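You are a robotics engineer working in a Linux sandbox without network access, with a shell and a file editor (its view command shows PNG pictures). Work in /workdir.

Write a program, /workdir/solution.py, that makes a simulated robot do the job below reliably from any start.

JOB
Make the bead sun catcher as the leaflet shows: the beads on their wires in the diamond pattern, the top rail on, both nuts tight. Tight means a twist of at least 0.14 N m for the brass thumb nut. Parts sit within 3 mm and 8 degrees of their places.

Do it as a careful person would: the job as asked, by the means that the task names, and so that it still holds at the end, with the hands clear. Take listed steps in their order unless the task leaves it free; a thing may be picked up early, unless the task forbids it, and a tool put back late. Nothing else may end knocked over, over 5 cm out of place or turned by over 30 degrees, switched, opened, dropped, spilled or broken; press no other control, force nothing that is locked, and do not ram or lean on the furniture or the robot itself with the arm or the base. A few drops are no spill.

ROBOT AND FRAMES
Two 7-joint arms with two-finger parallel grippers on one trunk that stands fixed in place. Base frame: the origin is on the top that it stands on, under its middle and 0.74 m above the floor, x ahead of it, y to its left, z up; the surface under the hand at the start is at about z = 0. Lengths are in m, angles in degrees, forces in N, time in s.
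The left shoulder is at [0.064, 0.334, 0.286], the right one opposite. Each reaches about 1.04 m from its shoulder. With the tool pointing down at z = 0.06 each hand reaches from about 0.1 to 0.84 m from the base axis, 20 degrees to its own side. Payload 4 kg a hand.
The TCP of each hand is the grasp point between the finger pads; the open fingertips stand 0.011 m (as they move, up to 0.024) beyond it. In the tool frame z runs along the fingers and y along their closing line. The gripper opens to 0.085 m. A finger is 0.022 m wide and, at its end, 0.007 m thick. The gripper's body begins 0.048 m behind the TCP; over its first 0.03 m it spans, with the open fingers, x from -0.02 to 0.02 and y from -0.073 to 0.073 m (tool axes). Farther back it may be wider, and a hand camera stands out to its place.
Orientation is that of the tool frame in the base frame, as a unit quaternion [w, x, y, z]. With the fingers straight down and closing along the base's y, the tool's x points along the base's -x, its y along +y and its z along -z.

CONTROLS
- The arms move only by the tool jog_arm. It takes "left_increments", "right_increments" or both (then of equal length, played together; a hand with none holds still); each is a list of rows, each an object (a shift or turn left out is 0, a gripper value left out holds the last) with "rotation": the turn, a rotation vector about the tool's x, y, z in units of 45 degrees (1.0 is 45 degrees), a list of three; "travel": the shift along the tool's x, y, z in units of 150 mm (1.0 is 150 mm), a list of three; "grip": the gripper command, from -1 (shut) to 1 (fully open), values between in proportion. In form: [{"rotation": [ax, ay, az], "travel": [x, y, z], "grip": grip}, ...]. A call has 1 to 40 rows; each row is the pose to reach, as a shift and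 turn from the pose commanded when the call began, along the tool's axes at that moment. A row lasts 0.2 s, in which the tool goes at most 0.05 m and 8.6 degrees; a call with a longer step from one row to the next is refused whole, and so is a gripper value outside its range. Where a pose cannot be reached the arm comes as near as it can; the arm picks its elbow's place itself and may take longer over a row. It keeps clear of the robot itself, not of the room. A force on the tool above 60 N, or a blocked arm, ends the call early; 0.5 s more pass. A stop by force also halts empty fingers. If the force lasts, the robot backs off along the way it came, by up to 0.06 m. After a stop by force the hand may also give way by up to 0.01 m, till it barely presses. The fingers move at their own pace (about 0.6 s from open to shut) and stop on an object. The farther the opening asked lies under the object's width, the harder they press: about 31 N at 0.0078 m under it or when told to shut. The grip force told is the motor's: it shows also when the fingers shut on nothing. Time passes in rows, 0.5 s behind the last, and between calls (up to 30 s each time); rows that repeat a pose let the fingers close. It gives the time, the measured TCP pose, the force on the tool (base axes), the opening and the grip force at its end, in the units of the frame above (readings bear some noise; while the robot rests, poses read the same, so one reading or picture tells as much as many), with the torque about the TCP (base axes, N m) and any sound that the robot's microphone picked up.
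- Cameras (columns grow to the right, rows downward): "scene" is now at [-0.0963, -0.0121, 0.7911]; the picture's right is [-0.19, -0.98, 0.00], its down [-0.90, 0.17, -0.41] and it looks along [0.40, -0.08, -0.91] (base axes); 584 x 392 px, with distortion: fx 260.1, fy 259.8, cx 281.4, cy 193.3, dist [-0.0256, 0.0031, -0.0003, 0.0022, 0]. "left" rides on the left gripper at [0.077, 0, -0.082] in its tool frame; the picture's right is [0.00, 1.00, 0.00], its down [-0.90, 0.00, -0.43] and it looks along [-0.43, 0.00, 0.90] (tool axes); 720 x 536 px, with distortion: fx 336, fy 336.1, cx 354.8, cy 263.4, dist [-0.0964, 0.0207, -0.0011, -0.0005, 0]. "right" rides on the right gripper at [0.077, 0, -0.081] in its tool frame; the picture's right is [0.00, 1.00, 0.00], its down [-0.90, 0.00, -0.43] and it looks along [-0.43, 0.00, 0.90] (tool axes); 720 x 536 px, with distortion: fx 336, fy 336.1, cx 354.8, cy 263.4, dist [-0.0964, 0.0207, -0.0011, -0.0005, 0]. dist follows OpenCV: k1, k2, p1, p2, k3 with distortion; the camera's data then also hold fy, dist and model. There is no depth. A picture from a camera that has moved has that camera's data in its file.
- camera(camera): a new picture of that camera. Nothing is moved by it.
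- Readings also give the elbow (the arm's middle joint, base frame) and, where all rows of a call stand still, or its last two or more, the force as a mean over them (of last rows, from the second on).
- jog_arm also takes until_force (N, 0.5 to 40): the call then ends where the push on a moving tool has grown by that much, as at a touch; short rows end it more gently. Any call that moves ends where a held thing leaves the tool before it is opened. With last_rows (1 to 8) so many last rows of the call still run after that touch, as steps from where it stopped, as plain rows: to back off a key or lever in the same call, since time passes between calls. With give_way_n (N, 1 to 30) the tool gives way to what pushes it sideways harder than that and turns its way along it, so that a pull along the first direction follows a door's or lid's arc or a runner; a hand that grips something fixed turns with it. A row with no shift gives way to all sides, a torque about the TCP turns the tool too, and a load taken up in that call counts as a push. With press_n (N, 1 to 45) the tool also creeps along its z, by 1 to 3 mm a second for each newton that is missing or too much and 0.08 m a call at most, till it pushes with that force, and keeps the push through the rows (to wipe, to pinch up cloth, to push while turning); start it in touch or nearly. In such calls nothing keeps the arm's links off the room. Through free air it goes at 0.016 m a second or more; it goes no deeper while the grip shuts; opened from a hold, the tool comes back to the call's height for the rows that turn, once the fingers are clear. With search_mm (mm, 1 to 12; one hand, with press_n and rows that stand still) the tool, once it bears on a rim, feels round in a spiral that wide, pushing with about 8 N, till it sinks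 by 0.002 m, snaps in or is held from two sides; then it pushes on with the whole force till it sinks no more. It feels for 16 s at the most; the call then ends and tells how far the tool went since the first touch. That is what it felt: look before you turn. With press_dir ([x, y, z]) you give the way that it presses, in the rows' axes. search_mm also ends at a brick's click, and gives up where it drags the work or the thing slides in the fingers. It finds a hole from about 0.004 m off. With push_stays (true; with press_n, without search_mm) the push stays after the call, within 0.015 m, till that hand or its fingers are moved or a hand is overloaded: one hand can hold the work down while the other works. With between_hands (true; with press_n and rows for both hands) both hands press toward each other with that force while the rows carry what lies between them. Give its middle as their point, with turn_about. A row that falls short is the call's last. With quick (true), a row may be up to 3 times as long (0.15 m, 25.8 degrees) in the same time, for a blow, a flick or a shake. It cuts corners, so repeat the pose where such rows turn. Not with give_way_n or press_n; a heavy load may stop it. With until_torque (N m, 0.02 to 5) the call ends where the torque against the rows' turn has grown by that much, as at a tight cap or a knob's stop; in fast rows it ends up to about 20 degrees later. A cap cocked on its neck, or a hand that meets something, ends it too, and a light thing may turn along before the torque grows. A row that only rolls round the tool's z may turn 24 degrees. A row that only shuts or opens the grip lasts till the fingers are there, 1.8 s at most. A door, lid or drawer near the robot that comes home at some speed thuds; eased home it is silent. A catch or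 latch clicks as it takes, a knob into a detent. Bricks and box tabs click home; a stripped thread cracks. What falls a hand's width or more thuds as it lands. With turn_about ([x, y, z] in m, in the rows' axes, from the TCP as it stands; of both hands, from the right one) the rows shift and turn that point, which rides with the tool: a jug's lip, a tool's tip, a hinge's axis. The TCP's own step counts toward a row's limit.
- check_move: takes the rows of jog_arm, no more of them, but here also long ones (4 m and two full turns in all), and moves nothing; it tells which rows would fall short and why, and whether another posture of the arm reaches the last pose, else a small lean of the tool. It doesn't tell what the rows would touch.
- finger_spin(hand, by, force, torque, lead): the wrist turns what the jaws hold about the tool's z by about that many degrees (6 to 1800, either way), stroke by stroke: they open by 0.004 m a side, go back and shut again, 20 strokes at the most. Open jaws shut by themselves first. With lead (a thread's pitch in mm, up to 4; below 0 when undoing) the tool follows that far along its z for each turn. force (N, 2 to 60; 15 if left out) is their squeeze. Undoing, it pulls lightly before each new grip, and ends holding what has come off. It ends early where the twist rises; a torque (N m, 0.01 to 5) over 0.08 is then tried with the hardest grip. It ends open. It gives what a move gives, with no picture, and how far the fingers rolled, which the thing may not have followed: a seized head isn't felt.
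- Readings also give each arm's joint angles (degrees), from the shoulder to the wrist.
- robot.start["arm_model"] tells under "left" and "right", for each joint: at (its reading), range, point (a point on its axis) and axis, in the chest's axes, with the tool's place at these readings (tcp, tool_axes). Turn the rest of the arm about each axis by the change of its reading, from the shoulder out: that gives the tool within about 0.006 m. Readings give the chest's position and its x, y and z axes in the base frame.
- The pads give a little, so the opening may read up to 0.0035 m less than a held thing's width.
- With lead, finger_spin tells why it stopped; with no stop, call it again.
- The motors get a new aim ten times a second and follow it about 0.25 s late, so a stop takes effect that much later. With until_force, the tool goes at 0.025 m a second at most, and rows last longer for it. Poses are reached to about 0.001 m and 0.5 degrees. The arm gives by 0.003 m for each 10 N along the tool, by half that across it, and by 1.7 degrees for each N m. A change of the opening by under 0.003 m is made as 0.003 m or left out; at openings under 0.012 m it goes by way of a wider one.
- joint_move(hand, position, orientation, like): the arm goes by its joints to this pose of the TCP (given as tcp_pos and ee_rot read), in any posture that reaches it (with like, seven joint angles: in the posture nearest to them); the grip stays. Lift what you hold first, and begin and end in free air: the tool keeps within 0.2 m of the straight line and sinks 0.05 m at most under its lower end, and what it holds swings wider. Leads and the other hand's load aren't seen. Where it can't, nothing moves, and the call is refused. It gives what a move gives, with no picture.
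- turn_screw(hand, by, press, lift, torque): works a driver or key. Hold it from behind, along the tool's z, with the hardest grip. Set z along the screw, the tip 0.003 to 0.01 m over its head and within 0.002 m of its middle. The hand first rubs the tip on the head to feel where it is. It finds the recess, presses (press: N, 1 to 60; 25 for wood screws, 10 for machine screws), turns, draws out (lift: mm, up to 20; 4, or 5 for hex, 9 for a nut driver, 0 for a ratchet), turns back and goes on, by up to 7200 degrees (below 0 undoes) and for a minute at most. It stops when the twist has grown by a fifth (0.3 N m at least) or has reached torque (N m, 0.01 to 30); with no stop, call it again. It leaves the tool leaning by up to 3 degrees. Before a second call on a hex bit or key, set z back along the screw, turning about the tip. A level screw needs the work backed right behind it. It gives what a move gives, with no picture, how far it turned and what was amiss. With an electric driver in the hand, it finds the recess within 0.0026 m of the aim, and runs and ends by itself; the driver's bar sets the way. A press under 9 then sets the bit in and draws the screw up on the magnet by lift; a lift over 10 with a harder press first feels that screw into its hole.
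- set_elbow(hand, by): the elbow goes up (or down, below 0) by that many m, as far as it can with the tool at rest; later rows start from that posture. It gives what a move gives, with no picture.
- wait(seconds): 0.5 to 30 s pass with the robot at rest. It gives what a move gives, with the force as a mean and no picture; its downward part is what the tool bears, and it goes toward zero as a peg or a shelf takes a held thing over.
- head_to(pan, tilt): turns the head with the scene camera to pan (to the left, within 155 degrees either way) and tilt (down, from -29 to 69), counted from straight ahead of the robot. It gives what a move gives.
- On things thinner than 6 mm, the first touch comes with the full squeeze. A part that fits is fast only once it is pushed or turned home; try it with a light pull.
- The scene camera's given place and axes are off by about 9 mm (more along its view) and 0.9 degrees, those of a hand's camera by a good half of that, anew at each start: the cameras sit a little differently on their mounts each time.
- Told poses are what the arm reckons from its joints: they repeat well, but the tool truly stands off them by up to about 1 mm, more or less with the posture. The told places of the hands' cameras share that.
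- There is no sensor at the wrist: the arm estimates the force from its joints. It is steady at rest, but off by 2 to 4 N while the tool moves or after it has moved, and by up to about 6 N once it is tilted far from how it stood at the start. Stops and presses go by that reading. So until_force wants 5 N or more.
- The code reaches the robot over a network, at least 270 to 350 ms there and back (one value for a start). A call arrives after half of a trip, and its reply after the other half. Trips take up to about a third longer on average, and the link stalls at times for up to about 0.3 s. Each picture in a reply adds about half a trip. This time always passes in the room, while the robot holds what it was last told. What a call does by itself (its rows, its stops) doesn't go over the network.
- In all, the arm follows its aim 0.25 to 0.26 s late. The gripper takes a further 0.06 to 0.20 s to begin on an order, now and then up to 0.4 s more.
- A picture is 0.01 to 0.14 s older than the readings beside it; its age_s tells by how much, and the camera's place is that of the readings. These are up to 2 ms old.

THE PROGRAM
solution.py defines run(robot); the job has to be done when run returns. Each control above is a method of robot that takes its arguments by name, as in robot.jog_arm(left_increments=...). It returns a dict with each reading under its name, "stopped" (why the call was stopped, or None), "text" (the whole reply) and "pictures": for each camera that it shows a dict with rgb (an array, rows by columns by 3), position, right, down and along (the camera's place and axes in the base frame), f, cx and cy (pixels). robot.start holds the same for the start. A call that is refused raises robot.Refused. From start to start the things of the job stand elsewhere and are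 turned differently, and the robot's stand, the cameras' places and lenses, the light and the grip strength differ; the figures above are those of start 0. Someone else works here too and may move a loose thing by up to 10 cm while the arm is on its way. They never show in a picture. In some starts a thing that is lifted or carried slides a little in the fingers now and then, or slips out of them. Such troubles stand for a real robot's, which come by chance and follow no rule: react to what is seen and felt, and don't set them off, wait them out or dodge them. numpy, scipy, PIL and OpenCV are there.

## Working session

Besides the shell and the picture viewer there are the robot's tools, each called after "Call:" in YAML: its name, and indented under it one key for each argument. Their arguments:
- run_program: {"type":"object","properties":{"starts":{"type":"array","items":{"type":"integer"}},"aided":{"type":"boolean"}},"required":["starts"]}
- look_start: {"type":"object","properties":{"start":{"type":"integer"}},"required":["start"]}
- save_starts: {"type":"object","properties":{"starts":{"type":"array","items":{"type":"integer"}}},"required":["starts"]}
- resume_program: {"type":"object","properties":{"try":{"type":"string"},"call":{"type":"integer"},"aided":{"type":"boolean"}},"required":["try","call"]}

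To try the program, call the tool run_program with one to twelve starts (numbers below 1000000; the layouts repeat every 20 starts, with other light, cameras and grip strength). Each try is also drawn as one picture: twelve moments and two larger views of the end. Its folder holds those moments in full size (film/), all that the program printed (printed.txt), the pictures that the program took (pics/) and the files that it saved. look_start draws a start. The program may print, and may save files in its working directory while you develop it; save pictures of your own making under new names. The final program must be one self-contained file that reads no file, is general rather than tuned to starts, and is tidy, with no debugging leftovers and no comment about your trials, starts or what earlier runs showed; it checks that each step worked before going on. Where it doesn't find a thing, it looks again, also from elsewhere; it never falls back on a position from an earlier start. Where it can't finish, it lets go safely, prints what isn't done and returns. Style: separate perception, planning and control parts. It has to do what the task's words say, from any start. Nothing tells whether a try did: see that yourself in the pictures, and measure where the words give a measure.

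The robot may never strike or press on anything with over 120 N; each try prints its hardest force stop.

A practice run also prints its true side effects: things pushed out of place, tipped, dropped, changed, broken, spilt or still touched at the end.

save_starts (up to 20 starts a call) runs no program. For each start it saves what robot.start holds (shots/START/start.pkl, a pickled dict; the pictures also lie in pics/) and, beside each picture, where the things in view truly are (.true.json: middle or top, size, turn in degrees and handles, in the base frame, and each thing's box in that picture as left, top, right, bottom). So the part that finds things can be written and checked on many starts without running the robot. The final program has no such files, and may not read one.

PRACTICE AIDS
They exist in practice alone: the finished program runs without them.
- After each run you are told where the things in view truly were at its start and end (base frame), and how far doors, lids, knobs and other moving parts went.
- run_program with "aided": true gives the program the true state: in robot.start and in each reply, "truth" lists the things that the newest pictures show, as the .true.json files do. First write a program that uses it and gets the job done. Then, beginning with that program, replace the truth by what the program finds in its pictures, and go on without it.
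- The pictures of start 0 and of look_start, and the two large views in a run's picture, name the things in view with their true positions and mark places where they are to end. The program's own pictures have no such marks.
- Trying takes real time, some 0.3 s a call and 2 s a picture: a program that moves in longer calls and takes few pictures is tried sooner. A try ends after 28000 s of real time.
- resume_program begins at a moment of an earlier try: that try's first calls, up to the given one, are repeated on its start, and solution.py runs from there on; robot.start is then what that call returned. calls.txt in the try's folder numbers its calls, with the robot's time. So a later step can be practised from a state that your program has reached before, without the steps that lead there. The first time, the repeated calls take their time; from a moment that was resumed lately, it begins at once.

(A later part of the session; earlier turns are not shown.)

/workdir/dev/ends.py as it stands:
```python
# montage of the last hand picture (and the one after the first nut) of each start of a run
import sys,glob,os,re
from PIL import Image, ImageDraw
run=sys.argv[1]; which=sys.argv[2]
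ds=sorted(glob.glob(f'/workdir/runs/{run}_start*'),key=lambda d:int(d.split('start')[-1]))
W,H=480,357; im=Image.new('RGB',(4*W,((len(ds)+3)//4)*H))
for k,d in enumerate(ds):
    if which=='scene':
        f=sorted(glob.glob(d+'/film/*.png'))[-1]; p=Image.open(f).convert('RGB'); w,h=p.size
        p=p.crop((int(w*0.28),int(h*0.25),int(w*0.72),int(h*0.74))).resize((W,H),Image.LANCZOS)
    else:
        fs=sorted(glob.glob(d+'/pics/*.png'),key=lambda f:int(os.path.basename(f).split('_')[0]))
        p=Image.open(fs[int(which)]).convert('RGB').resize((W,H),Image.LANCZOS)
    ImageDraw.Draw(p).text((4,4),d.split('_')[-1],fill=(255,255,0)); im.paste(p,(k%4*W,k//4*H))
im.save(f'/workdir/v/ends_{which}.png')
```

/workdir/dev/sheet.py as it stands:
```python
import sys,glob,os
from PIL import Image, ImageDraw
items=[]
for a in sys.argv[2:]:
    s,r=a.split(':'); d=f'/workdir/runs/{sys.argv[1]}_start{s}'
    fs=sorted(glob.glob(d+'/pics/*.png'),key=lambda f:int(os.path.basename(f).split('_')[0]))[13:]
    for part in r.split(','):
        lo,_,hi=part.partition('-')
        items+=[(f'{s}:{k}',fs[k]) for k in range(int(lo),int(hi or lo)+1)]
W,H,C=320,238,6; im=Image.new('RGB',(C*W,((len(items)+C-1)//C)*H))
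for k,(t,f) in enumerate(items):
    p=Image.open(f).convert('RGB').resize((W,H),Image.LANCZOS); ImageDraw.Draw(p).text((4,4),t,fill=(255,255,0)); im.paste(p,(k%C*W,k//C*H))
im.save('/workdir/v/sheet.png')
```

View /workdir/v/a.png

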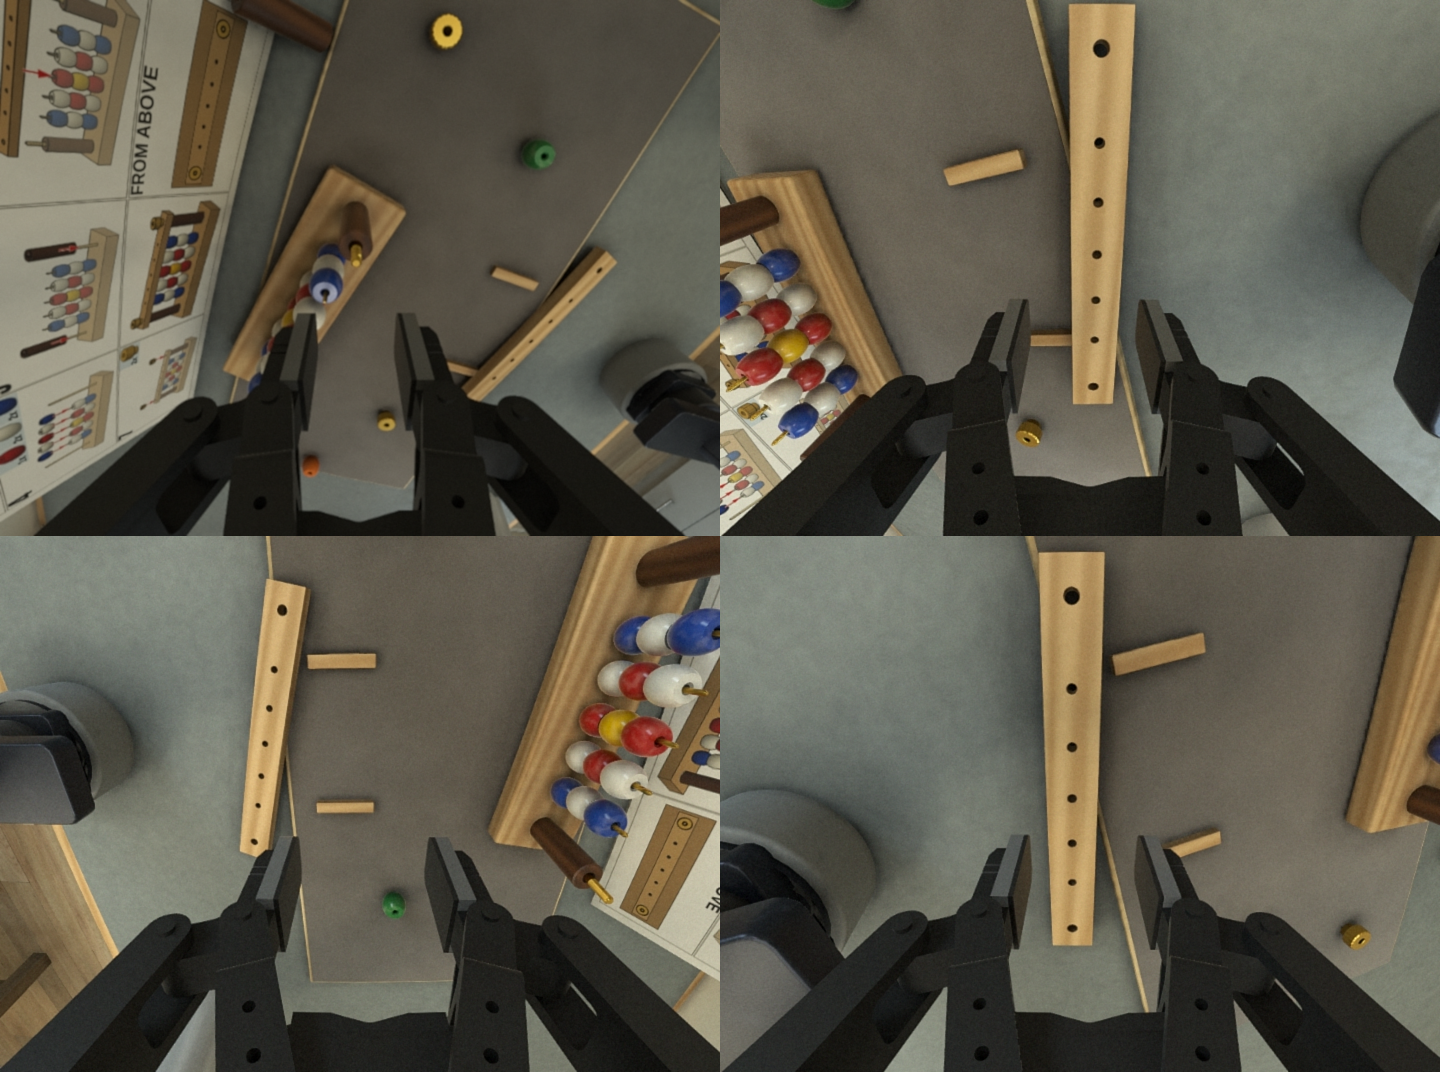

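Call:
run_program:
  starts: [1005,2106,3207,4308,5409,6510,7611,8712,9803,10913,12015,13100]

```text
start 1005: the program ran to its end; ended at 1141 s after 400 calls; force stops 0; side effects: none; picture: runs/026_start1005/film.png
truly, at the start (base frame, m): sun catcher base middle [0.372, -0.089, 0.068], turned 89.0 degrees; white resin bead middle [0.193, 0.048, 0.021], turned -122.0 degrees; red resin bead middle [0.287, -0.317, 0.021], turned -90.0 degrees; white resin bead middle [0.47, 0.231, 0.011], turned -72.0 degrees; blue resin bead middle [0.27, 0.073, 0.021], turned -170.0 degrees; white resin bead middle [0.23, -0.442, 0.011], turned 35.0 degrees; red resin bead middle [0.411, 0.237, 0.012], turned -179.0 degrees; yellow resin bead middle [0.501, -0.066, 0.012], turned -86.0 degrees; red resin bead middle [0.425, 0.094, 0.021], turned -94.0 degrees; white resin bead middle [0.461, -0.225, 0.021], turned 8.0 degrees; blue resin bead middle [0.251, 0.026, 0.021], turned 135.0 degrees; white resin bead middle [0.192, -0.279, 0.021], turned 145.0 degrees; red resin bead middle [0.189, 0.239, 0.012], turned -176.0 degrees; white resin bead middle [0.326, -0.246, 0.021], turned 95.0 degrees; blue resin bead middle [0.387, 0.111, 0.021], turned 97.0 degrees; pale top rail middle [0.174, -0.142, 0.014], turned 114.0 degrees
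truly, at the end (base frame, m): sun catcher base middle [0.371, -0.087, 0.068], turned 87.0 degrees; white resin bead middle [0.373, -0.059, 0.045], turned -153.0 degrees; red resin bead middle [0.369, -0.115, 0.067], turned -50.0 degrees; white resin bead middle [0.374, -0.03, 0.067], turned -80.0 degrees; blue resin bead middle [0.367, -0.144, 0.045], turned 154.0 degrees; red resin bead middle [0.373, -0.059, 0.067], turned 149.0 degrees; yellow resin bead middle [0.371, -0.087, 0.067], turned -52.0 degrees; red resin bead middle [0.371, -0.087, 0.045], turned -113.0 degrees; white resin bead middle [0.369, -0.117, 0.045], turned 18.0 degrees; blue resin bead middle [0.375, -0.029, 0.045], turned 117.0 degrees; white resin bead middle [0.367, -0.145, 0.067], turned 136.0 degrees; pale top rail middle [0.371, -0.087, 0.108], turned 86.0 degrees; dark side post middle [0.377, 0.011, 0.068], turned -141.0 degrees; dark side post middle [0.366, -0.185, 0.068], turned -43.0 degrees; brass thumb nut middle [0.376, 0.011, 0.122], turned 166.0 degrees; brass thumb nut middle [0.365, -0.185, 0.122], turned -136.0 degrees
The sun catcher is made and both nuts are tight.

start 2106: the program ran to its end; ended at 1160 s after 432 calls; force stops 0; side effects: none; picture: runs/026_start2106/film.png
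truly, at the start (base frame, m): sun catcher base middle [0.35, 0.007, 0.068], turned -90.0 degrees; blue resin bead middle [0.142, -0.203, 0.011], turned -39.0 degrees; white resin bead middle [0.395, 0.264, 0.021], turned -40.0 degrees; red resin bead middle [0.382, -0.349, 0.011], turned 57.0 degrees; white resin bead middle [0.169, 0.197, 0.012], turned 50.0 degrees; blue resin bead middle [0.355, 0.331, 0.011], turned -133.0 degrees; white resin bead middle [0.238, 0.001, 0.021], turned -180.0 degrees; red resin bead middle [0.44, 0.279, 0.021], turned 103.0 degrees; yellow resin bead middle [0.454, -0.186, 0.021], turned 102.0 degrees; red resin bead middle [0.207, 0.144, 0.021], turned 110.0 degrees; white resin bead middle [0.484, -0.264, 0.012], turned 69.0 degrees; blue resin bead middle [0.426, 0.178, 0.021], turned 112.0 degrees; white resin bead middle [0.141, -0.293, 0.011], turned 84.0 degrees; red resin bead middle [0.33, 0.19, 0.021], turned -178.0 degrees; white resin bead middle [0.485, -0.316, 0.011], turned 57.0 degrees; blue resin bead middle [0.228, 0.304, 0.021], turned 110.0 degrees
truly, at the end (base frame, m): sun catcher base middle [0.348, 0.008, 0.068], turned -91.0 degrees; blue resin bead middle [0.346, -0.05, 0.089], turned -43.0 degrees; white resin bead middle [0.348, -0.021, 0.045], turned -59.0 degrees; red resin bead middle [0.347, -0.021, 0.067], turned 101.0 degrees; white resin bead middle [0.347, -0.021, 0.089], turned -53.0 degrees; blue resin bead middle [0.349, 0.065, 0.045], turned -149.0 degrees; white resin bead middle [0.349, 0.037, 0.045], turned -164.0 degrees; red resin bead middle [0.349, 0.007, 0.045], turned 47.0 degrees; yellow resin bead middle [0.348, 0.007, 0.067], turned 121.0 degrees; red resin bead middle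 [0.348, 0.007, 0.089], turned 121.0 degrees; white resin bead middle [0.348, 0.036, 0.089], turned -125.0 degrees; blue resin bead middle [0.346, -0.05, 0.045], turned 100.0 degrees; white resin bead middle [0.349, 0.065, 0.067], turned -22.0 degrees; red resin bead middle [0.349, 0.036, 0.067], turned 175.0 degrees; white resin bead middle [0.346, -0.051, 0.067], turned 75.0 degrees; blue resin bead middle [0.349, 0.065, 0.089], turned 45.0 degrees
The sun catcher is made and both nuts are tight.

start 3207: the program ran to its end; ended at 1093 s after 371 calls; force stops 0; side effects: none; picture: runs/026_start3207/film.png
truly, at the start (base frame, m): sun catcher base middle [0.35, 0.007, 0.068], turned -90.0 degrees; blue resin bead middle [0.175, -0.288, 0.011], turned 71.0 degrees; white resin bead middle [0.237, 0.123, 0.021], turned 47.0 degrees; red resin bead middle [0.29, -0.326, 0.012], turned -174.0 degrees; white resin bead middle [0.323, 0.244, 0.021], turned 21.0 degrees; blue resin bead middle [0.463, 0.305, 0.021], turned 35.0 degrees; white resin bead middle [0.214, -0.207, 0.021], turned -162.0 degrees; red resin bead middle [0.175, 0.132, 0.011], turned -105.0 degrees; yellow resin bead middle [0.423, 0.052, 0.021], turned -76.0 degrees; red resin bead middle [0.417, 0.275, 0.021], turned -130.0 degrees; white resin bead middle [0.361, -0.234, 0.021], turned 89.0 degrees; blue resin bead middle [0.461, 0.201, 0.021], turned -178.0 degrees; white resin bead middle [0.235, -0.354, 0.011], turned 80.0 degrees; red resin bead middle [0.255, 0.273, 0.021], turned -50.0 degrees; white resin bead middle [0.373, -0.321, 0.011], turned 152.0 degrees; blue resin bead middle [0.178, 0.189, 0.011], turned 163.0 degrees
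truly, at the end (base frame, m): sun catcher base middle [0.351, 0.005, 0.068], turned -91.0 degrees; white resin bead middle [0.352, 0.035, 0.045], turned 42.0 degrees; white resin bead middle [0.351, -0.024, 0.045], turned -18.0 degrees; blue resin bead middle [0.35, -0.053, 0.045], turned -3.0 degrees; red resin bead middle [0.352, 0.034, 0.067], turned 180.0 degrees; yellow resin bead middle [0.351, 0.005, 0.067], turned -110.0 degrees; red resin bead middle [0.352, 0.006, 0.045], turned -155.0 degrees; white resin bead middle [0.353, 0.063, 0.067], turned 113.0 degrees; blue resin bead middle [0.352, 0.063, 0.045], turned 162.0 degrees; red resin bead middle [0.351, -0.024, 0.067], turned 23.0 degrees; white resin bead middle [0.35, -0.052, 0.067], turned 166.0 degrees; pale top rail middle [0.351, 0.005, 0.108], turned 89.0 degrees; dark side post middle [0.353, 0.103, 0.068], turned -94.0 degrees; dark side post middle [0.349, -0.093, 0.068], turned 134.0 degrees; brass thumb nut middle [0.353, 0.103, 0.122], turned -168.0 degrees; brass thumb nut middle [0.349, -0.093, 0.122], turned -37.0 degrees
The sun catcher is made and both nuts are tight.

start 4308: the program ran to its end; ended at 1212 s after 433 calls; force stops 0; side effects: none; picture: runs/026_start4308/film.png
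truly, at the start (base frame, m): sun catcher base middle [0.35, 0.007, 0.068], turned -90.0 degrees; blue resin bead middle [0.243, -0.116, 0.021], turned 23.0 degrees; white resin bead middle [0.254, 0.163, 0.021], turned -49.0 degrees; red resin bead middle [0.371, -0.298, 0.021], turned -41.0 degrees; white resin bead middle [0.436, 0.359, 0.011], turned -89.0 degrees; blue resin bead middle [0.318, 0.161, 0.021], turned -12.0 degrees; white resin bead middle [0.17, -0.133, 0.011], turned -115.0 degrees; red resin bead middle [0.366, 0.17, 0.021], turned -45.0 degrees; yellow resin bead middle [0.43, -0.177, 0.021], turned -43.0 degrees; red resin bead middle [0.143, 0.222, 0.011], turned -11.0 degrees; white resin bead middle [0.371, -0.187, 0.021], turned 34.0 degrees; blue resin bead middle [0.456, 0.158, 0.021], turned -72.0 degrees; white resin bead middle [0.172, -0.349, 0.011], turned 109.0 degrees; red resin bead middle [0.368, 0.331, 0.011], turned -90.0 degrees; white resin bead middle [0.31, -0.324, 0.012], turned -1.0 degrees; blue resin bead middle [0.294, 0.241, 0.021], turned 174.0 degrees
truly, at the end (base frame, m): sun catcher base middle [0.35, 0.009, 0.068], turned -91.0 degrees; blue resin bead middle [0.349, -0.049, 0.089], turned -5.0 degrees; white resin bead middle [0.35, 0.039, 0.045], turned -70.0 degrees; red resin bead middle [0.35, -0.019, 0.067], turned -25.0 degrees; white resin bead middle [0.35, -0.019, 0.045], turned -124.0 degrees; blue resin bead middle [0.351, 0.066, 0.045], turned 1.0 degrees; white resin bead middle [0.351, 0.066, 0.067], turned 170.0 degrees; red resin bead middle [0.351, 0.009, 0.045], turned -50.0 degrees; yellow resin bead middle [0.35, 0.009, 0.067], turned -25.0 degrees; red resin bead middle [0.35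, 0.009, 0.089], turned -26.0 degrees; white resin bead middle [0.35, -0.049, 0.067], turned 48.0 degrees; blue resin bead middle [0.35, -0.049, 0.045], turned -88.0 degrees; white resin bead middle [0.35, -0.02, 0.089], turned 53.0 degrees; red resin bead middle [0.35, 0.038, 0.067], turned -105.0 degrees; white resin bead middle [0.351, 0.038, 0.089], turned 71.0 degrees; blue resin bead middle [0.351, 0.066, 0.089], turned -180.0 degrees
The sun catcher is made and both nuts are tight.

start 5409: the program ran to its end; ended at 1108 s after 387 calls; force stops 0; side effects: none; picture: runs/026_start5409/film.png
truly, at the start (base frame, m): sun catcher base middle [0.35, -0.093, 0.068], turned -90.0 degrees; blue resin bead middle [0.25, -0.091, 0.021], turned 138.0 degrees; white resin bead middle [0.201, 0.064, 0.021], turned 154.0 degrees; red resin bead middle [0.438, -0.423, 0.012], turned -179.0 degrees; white resin bead middle [0.413, 0.239, 0.012], turned 1.0 degrees; blue resin bead middle [0.198, 0.257, 0.011], turned -111.0 degrees; white resin bead middle [0.22, -0.4, 0.021], turned 94.0 degrees; red resin bead middle [0.286, 0.201, 0.021], turned 15.0 degrees; yellow resin bead middle [0.441, -0.115, 0.021], turned 83.0 degrees; red resin bead middle [0.269, 0.01, 0.021], turned -142.0 degrees; white resin bead middle [0.436, -0.22, 0.021], turned -19.0 degrees; blue resin bead middle [0.464, 0.122, 0.021], turned -100.0 degrees; white resin bead middle [0.172, -0.295, 0.011], turned 116.0 degrees; red resin bead middle [0.364, 0.121, 0.021], turned -58.0 degrees; white resin bead middle [0.329, -0.366, 0.021], turned -58.0 degrees; blue resin bead middle [0.196, 0.148, 0.021], turned 129.0 degrees
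truly, at the end (base frame, m): sun catcher base middle [0.35, -0.093, 0.068], turned -91.0 degrees; blue resin bead middle [0.349, -0.15, 0.045], turned 93.0 degrees; white resin bead middle [0.35, -0.064, 0.045], turned 123.0 degrees; white resin bead middle [0.35, -0.064, 0.089], turned -179.0 degrees; white resin bead middle [0.351, -0.036, 0.067], turned -168.0 degrees; red resin bead middle [0.351, -0.065, 0.067], turned -1.0 degrees; yellow resin bead middle [0.351, -0.093, 0.067], turned 86.0 degrees; red resin bead middle [0.351, -0.093, 0.045], turned -160.0 degrees; white resin bead middle [0.35, -0.122, 0.045], turned 3.0 degrees; blue resin bead middle [0.351, -0.034, 0.045], turned -95.0 degrees; red resin bead middle [0.35, -0.121, 0.067], turned -68.0 degrees; white resin bead middle [0.349, -0.152, 0.067], turned -15.0 degrees; pale top rail middle [0.35, -0.093, 0.108], turned 89.0 degrees; dark side post middle [0.352, 0.005, 0.068], turned 96.0 degrees; dark side post middle [0.348, -0.19, 0.068], turned -60.0 degrees; brass thumb nut middle [0.352, 0.005, 0.122], turned 86.0 degrees
The sun catcher is made and both nuts are tight.

start 6510: the program ran to its end; ended at 1162 s after 395 calls; force stops 0; side effects: none; picture: runs/026_start6510/film.png
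truly, at the start (base frame, m): sun catcher base middle [0.35, 0.107, 0.068], turned -90.0 degrees; blue resin bead middle [0.135, 0.044, 0.011], turned 33.0 degrees; red resin bead middle [0.311, -0.106, 0.021], turned -89.0 degrees; white resin bead middle [0.264, 0.233, 0.021], turned -47.0 degrees; blue resin bead middle [0.408, 0.278, 0.021], turned 149.0 degrees; white resin bead middle [0.249, 0.064, 0.021], turned 129.0 degrees; red resin bead middle [0.353, 0.322, 0.021], turned 138.0 degrees; yellow resin bead middle [0.424, -0.077, 0.021], turned -153.0 degrees; red resin bead middle [0.196, 0.172, 0.021], turned -70.0 degrees; white resin bead middle [0.37, -0.191, 0.021], turned -155.0 degrees; blue resin bead middle [0.279, 0.177, 0.021], turned -10.0 degrees; white resin bead middle [0.233, 0.012, 0.021], turned 127.0 degrees; red resin bead middle [0.148, 0.315, 0.011], turned 103.0 degrees; white resin bead middle [0.45, -0.22, 0.012], turned 55.0 degrees; blue resin bead middle [0.468, 0.259, 0.021], turned -9.0 degrees; pale top rail middle [0.138, -0.132, 0.011], turned -112.0 degrees
truly, at the end (base frame, m): sun catcher base middle [0.347, 0.111, 0.068], turned -91.0 degrees; blue resin bead middle [0.346, 0.054, 0.089], turned 88.0 degrees; white resin bead middle [0.348, 0.17, 0.067], turned 115.0 degrees; red resin bead middle [0.346, 0.082, 0.067], turned -86.0 degrees; white resin bead middle [0.348, 0.141, 0.045], turned -63.0 degrees; blue resin bead middle [0.346, 0.054, 0.045], turned 131.0 degrees; white resin bead middle [0.347, 0.083, 0.089], turned 112.0 degrees; red resin bead middle [0.348, 0.111, 0.045], turned 110.0 degrees; yellow resin bead middle [0.348, 0.112, 0.067], turned -134.0 degrees; red resin bead middle [0.347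, 0.112, 0.089], turned 36.0 degrees; white resin bead middle [0.346, 0.053, 0.067], turned -146.0 degrees; blue resin bead middle [0.348, 0.169, 0.089], turned 33.0 degrees; white resin bead middle [0.347, 0.083, 0.045], turned 152.0 degrees; red resin bead middle [0.348, 0.14, 0.067], turned 37.0 degrees; white resin bead middle [0.348, 0.14, 0.089], turned -117.0 degrees; blue resin bead middle [0.349, 0.169, 0.045], turned -43.0 degrees
The sun catcher is made and both nuts are tight.

start 7611: the program ran to its end; ended at 1523 s after 624 calls; force stops 0; side effects: none; picture: runs/026_start7611/film.png
truly, at the start (base frame, m): sun catcher base middle [0.35, 0.007, 0.068], turned -90.0 degrees; blue resin bead middle [0.165, -0.279, 0.011], turned 16.0 degrees; white resin bead middle [0.246, 0.232, 0.021], turned 173.0 degrees; red resin bead middle [0.332, -0.316, 0.011], turned 98.0 degrees; white resin bead middle [0.405, 0.235, 0.021], turned 67.0 degrees; blue resin bead middle [0.283, 0.092, 0.021], turned -98.0 degrees; white resin bead middle [0.156, -0.173, 0.011], turned -131.0 degrees; red resin bead middle [0.484, 0.181, 0.011], turned -178.0 degrees; yellow resin bead middle [0.339, -0.253, 0.021], turned 170.0 degrees; red resin bead middle [0.196, 0.09, 0.021], turned 42.0 degrees; white resin bead middle [0.458, -0.062, 0.021], turned -11.0 degrees; blue resin bead middle [0.287, 0.197, 0.021], turned -78.0 degrees; white resin bead middle [0.237, -0.16, 0.021], turned 160.0 degrees; red resin bead middle [0.339, 0.184, 0.021], turned -123.0 degrees; white resin bead middle [0.39, -0.349, 0.011], turned -118.0 degrees; blue resin bead middle [0.447, 0.308, 0.021], turned 74.0 degrees
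truly, at the end (base frame, m): sun catcher base middle [0.347, 0.008, 0.068], turned -94.0 degrees; blue resin bead middle [0.352, 0.066, 0.089], turned -126.0 degrees; white resin bead middle [0.35, 0.038, 0.089], turned -107.0 degrees; red resin bead middle [0.35, 0.037, 0.067], turned 95.0 degrees; white resin bead middle [0.345, -0.021, 0.045], turned 40.0 degrees; blue resin bead middle [0.343, -0.049, 0.089], turned -149.0 degrees; white resin bead middle [0.345, -0.021, 0.089], turned -149.0 degrees; red resin bead middle [0.348, 0.008, 0.089], turned -95.0 degrees; yellow resin bead middle [0.348, 0.009, 0.067], turned 175.0 degrees; red resin bead middle [0.345, -0.02, 0.067], turned -4.0 degrees; white resin bead middle [0.35, 0.038, 0.045], turned -31.0 degrees; blue resin bead middle [0.352, 0.066, 0.045], turned -103.0 degrees; white resin bead middle [0.352, 0.065, 0.067], turned 161.0 degrees; red resin bead middle [0.348, 0.009, 0.045], turned 166.0 degrees; white resin bead middle [0.343, -0.049, 0.067], turned -88.0 degrees; blue resin bead middle [0.343, -0.05, 0.045], turned 36.0 degrees
The sun catcher is made and both nuts are tight.

start 8712: the program ran to its end; ended at 1164 s after 422 calls; force stops 0; side effects: none; picture: runs/026_start8712/film.png
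truly, at the start (base frame, m): sun catcher base middle [0.35, 0.057, 0.068], turned -90.0 degrees; blue resin bead middle [0.214, -0.266, 0.011], turned 89.0 degrees; white resin bead middle [0.287, 0.18, 0.021], turned 18.0 degrees; red resin bead middle [0.356, -0.294, 0.011], turned 43.0 degrees; white resin bead middle [0.476, 0.381, 0.011], turned -15.0 degrees; blue resin bead middle [0.484, 0.323, 0.011], turned -56.0 degrees; white resin bead middle [0.165, -0.299, 0.011], turned 109.0 degrees; red resin bead middle [0.287, 0.268, 0.021], turned -85.0 degrees; yellow resin bead middle [0.347, -0.162, 0.021], turned -143.0 degrees; red resin bead middle [0.219, 0.189, 0.021], turned -166.0 degrees; white resin bead middle [0.429, -0.126, 0.021], turned -151.0 degrees; blue resin bead middle [0.274, 0.227, 0.021], turned 175.0 degrees; white resin bead middle [0.217, -0.099, 0.021], turned -4.0 degrees; red resin bead middle [0.202, 0.268, 0.021], turned -25.0 degrees; white resin bead middle [0.291, -0.242, 0.021], turned -78.0 degrees; blue resin bead middle [0.514, 0.212, 0.011], turned -99.0 degrees
truly, at the end (base frame, m): sun catcher base middle [0.355, 0.061, 0.068], turned -91.0 degrees; white resin bead middle [0.354, 0.004, 0.067], turned 57.0 degrees; red resin bead middle [0.354, 0.032, 0.067], turned 53.0 degrees; white resin bead middle [0.355, 0.09, 0.045], turned -121.0 degrees; red resin bead middle [0.354, 0.061, 0.045], turned -102.0 degrees; yellow resin bead middle [0.354, 0.06, 0.067], turned -138.0 degrees; red resin bead middle [0.355, 0.09, 0.067], turned -72.0 degrees; white resin bead middle [0.355, 0.032, 0.045], turned -160.0 degrees; blue resin bead middle [0.356, 0.118, 0.045], turned 145.0 degrees; white resin bead middle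 [0.356, 0.119, 0.067], turned 25.0 degrees; blue resin bead middle [0.354, 0.002, 0.045], turned -67.0 degrees; pale top rail middle [0.354, 0.06, 0.108], turned -91.0 degrees; dark side post middle [0.352, -0.038, 0.068], turned 65.0 degrees; dark side post middle [0.356, 0.159, 0.068], turned 60.0 degrees; brass thumb nut middle [0.353, -0.037, 0.122], turned -115.0 degrees; brass thumb nut middle [0.357, 0.159, 0.122], turned -43.0 degrees
The sun catcher is made and both nuts are tight.

start 9803: the program ran to its end; ended at 1165 s after 420 calls; force stops 0; side effects: none; picture: runs/026_start9803/film.png
truly, at the start (base frame, m): sun catcher base middle [0.35, 0.007, 0.068], turned -90.0 degrees; blue resin bead middle [0.225, -0.345, 0.011], turned -88.0 degrees; white resin bead middle [0.243, 0.226, 0.021], turned 85.0 degrees; red resin bead middle [0.36, -0.302, 0.021], turned 124.0 degrees; white resin bead middle [0.326, 0.236, 0.021], turned 134.0 degrees; blue resin bead middle [0.289, 0.189, 0.021], turned 92.0 degrees; white resin bead middle [0.285, -0.086, 0.021], turned -55.0 degrees; red resin bead middle [0.176, 0.248, 0.011], turned -59.0 degrees; yellow resin bead middle [0.414, 0.032, 0.021], turned -63.0 degrees; red resin bead middle [0.462, 0.177, 0.021], turned 100.0 degrees; white resin bead middle [0.449, -0.128, 0.021], turned -19.0 degrees; blue resin bead middle [0.418, 0.21, 0.021], turned -71.0 degrees; white resin bead middle [0.141, -0.265, 0.011], turned -76.0 degrees; red resin bead middle [0.158, 0.157, 0.012], turned 159.0 degrees; white resin bead middle [0.311, -0.284, 0.021], turned 17.0 degrees; blue resin bead middle [0.33, 0.159, 0.021], turned 84.0 degrees
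truly, at the end (base frame, m): sun catcher base middle [0.35, 0.007, 0.068], turned -91.0 degrees; red resin bead middle [0.35, -0.022, 0.067], turned 137.0 degrees; white resin bead middle [0.35, -0.022, 0.045], turned 148.0 degrees; white resin bead middle [0.351, 0.036, 0.045], turned -11.0 degrees; red resin bead middle [0.351, 0.037, 0.067], turned 30.0 degrees; yellow resin bead middle [0.351, 0.007, 0.067], turned -119.0 degrees; red resin bead middle [0.351, 0.007, 0.045], turned 85.0 degrees; white resin bead middle [0.349, -0.05, 0.067], turned -31.0 degrees; blue resin bead middle [0.352, 0.065, 0.045], turned -88.0 degrees; white resin bead middle [0.351, 0.036, 0.089], turned 167.0 degrees; white resin bead middle [0.352, 0.064, 0.067], turned 31.0 degrees; blue resin bead middle [0.349, -0.051, 0.045], turned 83.0 degrees; pale top rail middle [0.351, 0.007, 0.108], turned -91.0 degrees; dark side post middle [0.353, 0.104, 0.068], turned -151.0 degrees; dark side post middle [0.347, -0.091, 0.068], turned -1.0 degrees; brass thumb nut middle [0.352, 0.105, 0.122], turned 63.0 degrees
The sun catcher is made and both nuts are tight.

start 10913: the program ran to its end; ended at 1155 s after 407 calls; force stops 0; side effects: none; picture: runs/026_start10913/film.png
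truly, at the start (base frame, m): sun catcher base middle [0.424, 0.034, 0.068], turned 81.0 degrees; blue resin bead middle [0.217, -0.371, 0.011], turned -102.0 degrees; white resin bead middle [0.458, 0.224, 0.021], turned 129.0 degrees; red resin bead middle [0.288, -0.221, 0.021], turned -89.0 degrees; white resin bead middle [0.438, 0.33, 0.011], turned -74.0 degrees; blue resin bead middle [0.265, 0.24, 0.021], turned 106.0 degrees; white resin bead middle [0.278, -0.036, 0.021], turned -40.0 degrees; red resin bead middle [0.178, 0.324, 0.012], turned 162.0 degrees; yellow resin bead middle [0.351, -0.118, 0.021], turned 93.0 degrees; red resin bead middle [0.221, 0.176, 0.021], turned 111.0 degrees; white resin bead middle [0.333, -0.065, 0.021], turned -91.0 degrees; blue resin bead middle [0.255, 0.3, 0.021], turned -38.0 degrees; white resin bead middle [0.141, -0.147, 0.011], turned -128.0 degrees; red resin bead middle [0.38, 0.298, 0.021], turned -160.0 degrees; white resin bead middle [0.346, -0.351, 0.011], turned -57.0 degrees; blue resin bead middle [0.196, 0.224, 0.021], turned 71.0 degrees
truly, at the end (base frame, m): sun catcher base middle [0.423, 0.03, 0.068], turned 81.0 degrees; white resin bead middle [0.419, 0.001, 0.045], turned 106.0 degrees; red resin bead middle [0.427, 0.059, 0.067], turned -94.0 degrees; blue resin bead middle [0.414, -0.028, 0.045], turned 170.0 degrees; white resin bead middle [0.414, -0.026, 0.067], turned -26.0 degrees; yellow resin bead middle [0.423, 0.03, 0.067], turned 106.0 degrees; red resin bead middle [0.419, 0.001, 0.067], turned 83.0 degrees; white resin bead middle [0.428, 0.059, 0.045], turned -56.0 degrees; blue resin bead middle [0.432, 0.087, 0.045], turned -72.0 degrees; red resin bead middle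 [0.423, 0.03, 0.045], turned -165.0 degrees; white resin bead middle [0.432, 0.087, 0.067], turned -36.0 degrees; pale top rail middle [0.423, 0.03, 0.108], turned 81.0 degrees; dark side post middle [0.407, -0.067, 0.068], turned 168.0 degrees; dark side post middle [0.438, 0.127, 0.068], turned 32.0 degrees; brass thumb nut middle [0.439, 0.127, 0.122], turned 121.0 degrees; brass thumb nut middle [0.408, -0.066, 0.122], turned -70.0 degrees
The sun catcher is made and both nuts are tight.

start 12015: the program ran to its end; ended at 1293 s after 461 calls; force stops 0; side effects: none; picture: runs/026_start12015/film.png
truly, at the start (base frame, m): sun catcher base middle [0.35, 0.107, 0.068], turned -90.0 degrees; blue resin bead middle [0.281, 0.158, 0.021], turned -71.0 degrees; white resin bead middle [0.213, 0.387, 0.021], turned -156.0 degrees; red resin bead middle [0.359, -0.227, 0.012], turned -169.0 degrees; white resin bead middle [0.423, 0.274, 0.021], turned 68.0 degrees; blue resin bead middle [0.287, 0.229, 0.021], turned 92.0 degrees; white resin bead middle [0.145, 0.051, 0.011], turned 9.0 degrees; red resin bead middle [0.291, 0.323, 0.021], turned 11.0 degrees; yellow resin bead middle [0.376, -0.138, 0.021], turned -179.0 degrees; red resin bead middle [0.139, 0.165, 0.011], turned -9.0 degrees; white resin bead middle [0.453, 0.075, 0.021], turned 120.0 degrees; blue resin bead middle [0.31, 0.27, 0.021], turned 110.0 degrees; white resin bead middle [0.166, -0.217, 0.011], turned -90.0 degrees; red resin bead middle [0.438, 0.4, 0.021], turned -13.0 degrees; white resin bead middle [0.312, -0.115, 0.021], turned -97.0 degrees; blue resin bead middle [0.511, 0.306, 0.012], turned -49.0 degrees
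truly, at the end (base frame, m): sun catcher base middle [0.35, 0.108, 0.068], turned -91.0 degrees; blue resin bead middle [0.349, 0.049, 0.045], turned 4.0 degrees; white resin bead middle [0.35, 0.079, 0.089], turned 117.0 degrees; red resin bead middle [0.35, 0.109, 0.089], turned 18.0 degrees; white resin bead middle [0.35, 0.079, 0.045], turned 31.0 degrees; blue resin bead middle [0.348, 0.05, 0.089], turned 32.0 degrees; white resin bead middle [0.349, 0.051, 0.067], turned 57.0 degrees; red resin bead middle [0.35, 0.079, 0.067], turned -37.0 degrees; yellow resin bead middle [0.35, 0.108, 0.067], turned -169.0 degrees; red resin bead middle [0.351, 0.136, 0.067], turned -3.0 degrees; white resin bead middle [0.351, 0.137, 0.045], turned 112.0 degrees; blue resin bead middle [0.351, 0.165, 0.045], turned 108.0 degrees; white resin bead middle [0.35, 0.136, 0.089], turned -37.0 degrees; red resin bead middle [0.35, 0.107, 0.045], turned -24.0 degrees; white resin bead middle [0.351, 0.166, 0.067], turned -78.0 degrees; blue resin bead middle [0.351, 0.166, 0.089], turned 100.0 degrees
The sun catcher is made and both nuts are tight.

start 13100: the program ran to its end; ended at 1120 s after 384 calls; force stops 0; side effects: none; picture: runs/026_start13100/film.png
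truly, at the start (base frame, m): sun catcher base middle [0.305, -0.087, 0.068], turned 88.0 degrees; blue resin bead middle [0.145, -0.051, 0.021], turned 98.0 degrees; white resin bead middle [0.261, 0.281, 0.011], turned 89.0 degrees; red resin bead middle [0.29, -0.349, 0.021], turned 58.0 degrees; white resin bead middle [0.247, 0.217, 0.021], turned 135.0 degrees; blue resin bead middle [0.176, 0.137, 0.021], turned -26.0 degrees; red resin bead middle [0.393, 0.279, 0.011], turned -29.0 degrees; yellow resin bead middle [0.396, -0.212, 0.021], turned 139.0 degrees; red resin bead middle [0.093, 0.196, 0.011], turned -52.0 degrees; white resin bead middle [0.336, -0.247, 0.021], turned 70.0 degrees; blue resin bead middle [0.246, 0.117, 0.021], turned 102.0 degrees; white resin bead middle [0.234, -0.273, 0.021], turned -11.0 degrees; red resin bead middle [0.381, 0.162, 0.021], turned 23.0 degrees; white resin bead middle [0.412, -0.404, 0.011], turned -96.0 degrees; blue resin bead middle [0.345, 0.258, 0.021], turned 105.0 degrees; pale top rail middle [0.088, -0.012, 0.006], turned 89.0 degrees
truly, at the end (base frame, m): sun catcher base middle [0.302, -0.087, 0.068], turned 88.0 degrees; blue resin bead middle [0.305, -0.028, 0.089], turned 66.0 degrees; white resin bead middle [0.302, -0.116, 0.089], turned 117.0 degrees; red resin bead middle [0.303, -0.086, 0.045], turned 109.0 degrees; white resin bead middle [0.301, -0.144, 0.067], turned 97.0 degrees; blue resin bead middle [0.3, -0.144, 0.089], turned -18.0 degrees; red resin bead middle [0.302, -0.087, 0.089], turned -33.0 degrees; yellow resin bead middle [0.302, -0.087, 0.067], turned 157.0 degrees; red resin bead middle [0.303, -0.058, 0.067], turned -109.0 degrees; white resin bead middle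 [0.304, -0.058, 0.045], turned 84.0 degrees; blue resin bead middle [0.3, -0.144, 0.045], turned 106.0 degrees; white resin bead middle [0.305, -0.029, 0.067], turned 57.0 degrees; red resin bead middle [0.301, -0.116, 0.067], turned -23.0 degrees; white resin bead middle [0.301, -0.116, 0.045], turned -22.0 degrees; blue resin bead middle [0.304, -0.029, 0.045], turned 90.0 degrees; pale top rail middle [0.302, -0.087, 0.108], turned 88.0 degrees
The sun catcher is made and both nuts are tight.
```

```bash
cd /workdir; python dev/ends.py 026 scene; python dev/seq.py 026; for d in runs/026_start*; do echo $d spins $(grep -c finger_spin $d/calls.txt) joint $(grep -c joint_move $d/calls.txt) check $(grep -c check_move $d/calls.txt); done
```

```text
start1005 21:aaaaBB 45:aH 53:aB 55:aaHB 59:aBBBBB 65:aBBBBB
start2106 51:aH 53:aHB 56:aBBBBBBBB 65:aaaaBBBBB
start3207 30:aBH 45:aB 47:aaB 50:aaHB 54:aBBBBB 60:aBBBBB
start4308 45:aH 50:aaaaaB 56:aaHB 60:aBBBBB 66:aaaaBBBBB
start5409 51:aHB 54:aBBBBB 60:aBBBBB
start6510 24:aaBB 52:aHB 55:aBBBBB 61:aBBBBB
start7611 6:aaaBB 44:aHHHHHHHHHHHHH 58:aaaaB 63:aaBB 70:aH 72:aHB 75:aBBBBB 81:aHHHHHHHHHHH 93:aaaaaaaaaaHHHHHHHHHHHHH 116:aBBB 120:aaaaaaaBBBBBB
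start8712 0:aaaBB 50:aB 52:aaaBBBBB 60:aHB 63:aBBBBB 69:aBBBBB
start9803 51:aHB 54:aBBBBBBBB 63:aaaaaaaBBBBB
start10913 42:aBBB 49:aBH 52:aHB 55:aBBBBB 61:aaHHHHHHHHHHHH 75:aBBBBB
start12015 6:aaaBB 44:aaaaaBB 54:aHHHHHHHHHHHHH 71:aaB 74:aBBBBB 80:aaaaaaaBBBBB
start13100 0:aaaBB 50:aB 52:aaHB 56:aBBBBB 62:aBBBBB
runs/026_start1005 spins 10 joint 2 check 57
runs/026_start10913 spins 10 joint 4 check 52
runs/026_start12015 spins 10 joint 4 check 62
runs/026_start13100 spins 10 joint 3 check 59
runs/026_start2106 spins 10 joint 3 check 66
runs/026_start3207 spins 10 joint 2 check 51
runs/026_start4308 spins 10 joint 3 check 69
runs/026_start5409 spins 10 joint 3 check 63
runs/026_start6510 spins 10 joint 4 check 63
runs/026_start7611 spins 10 joint 9 check 98
runs/026_start8712 spins 10 joint 3 check 64
runs/026_start9803 spins 10 joint 2 check 61
```

View /workdir/v/ends_scene.png

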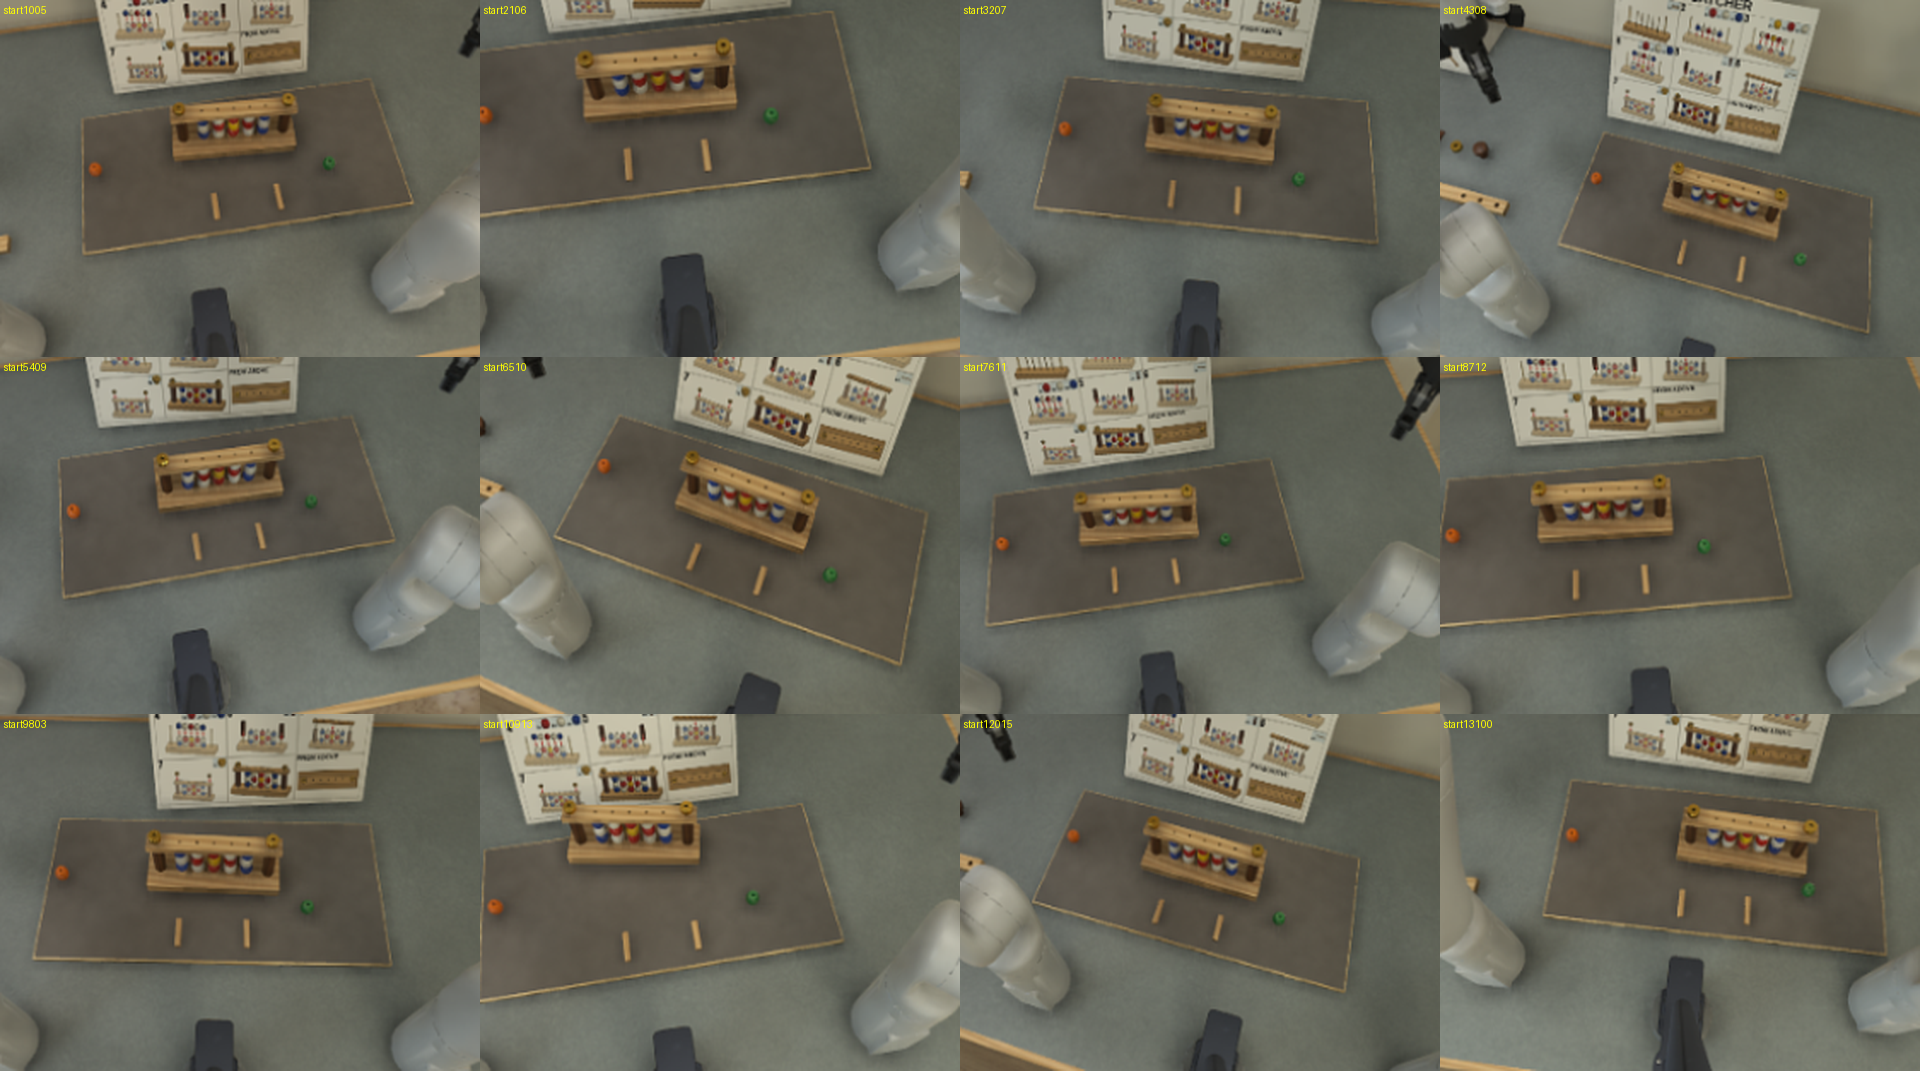

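```bash
cd /workdir; python dev/sheet.py 026 7611:44-47,58-61,81-82,93-105,116-127
```

```text
(no output)
```

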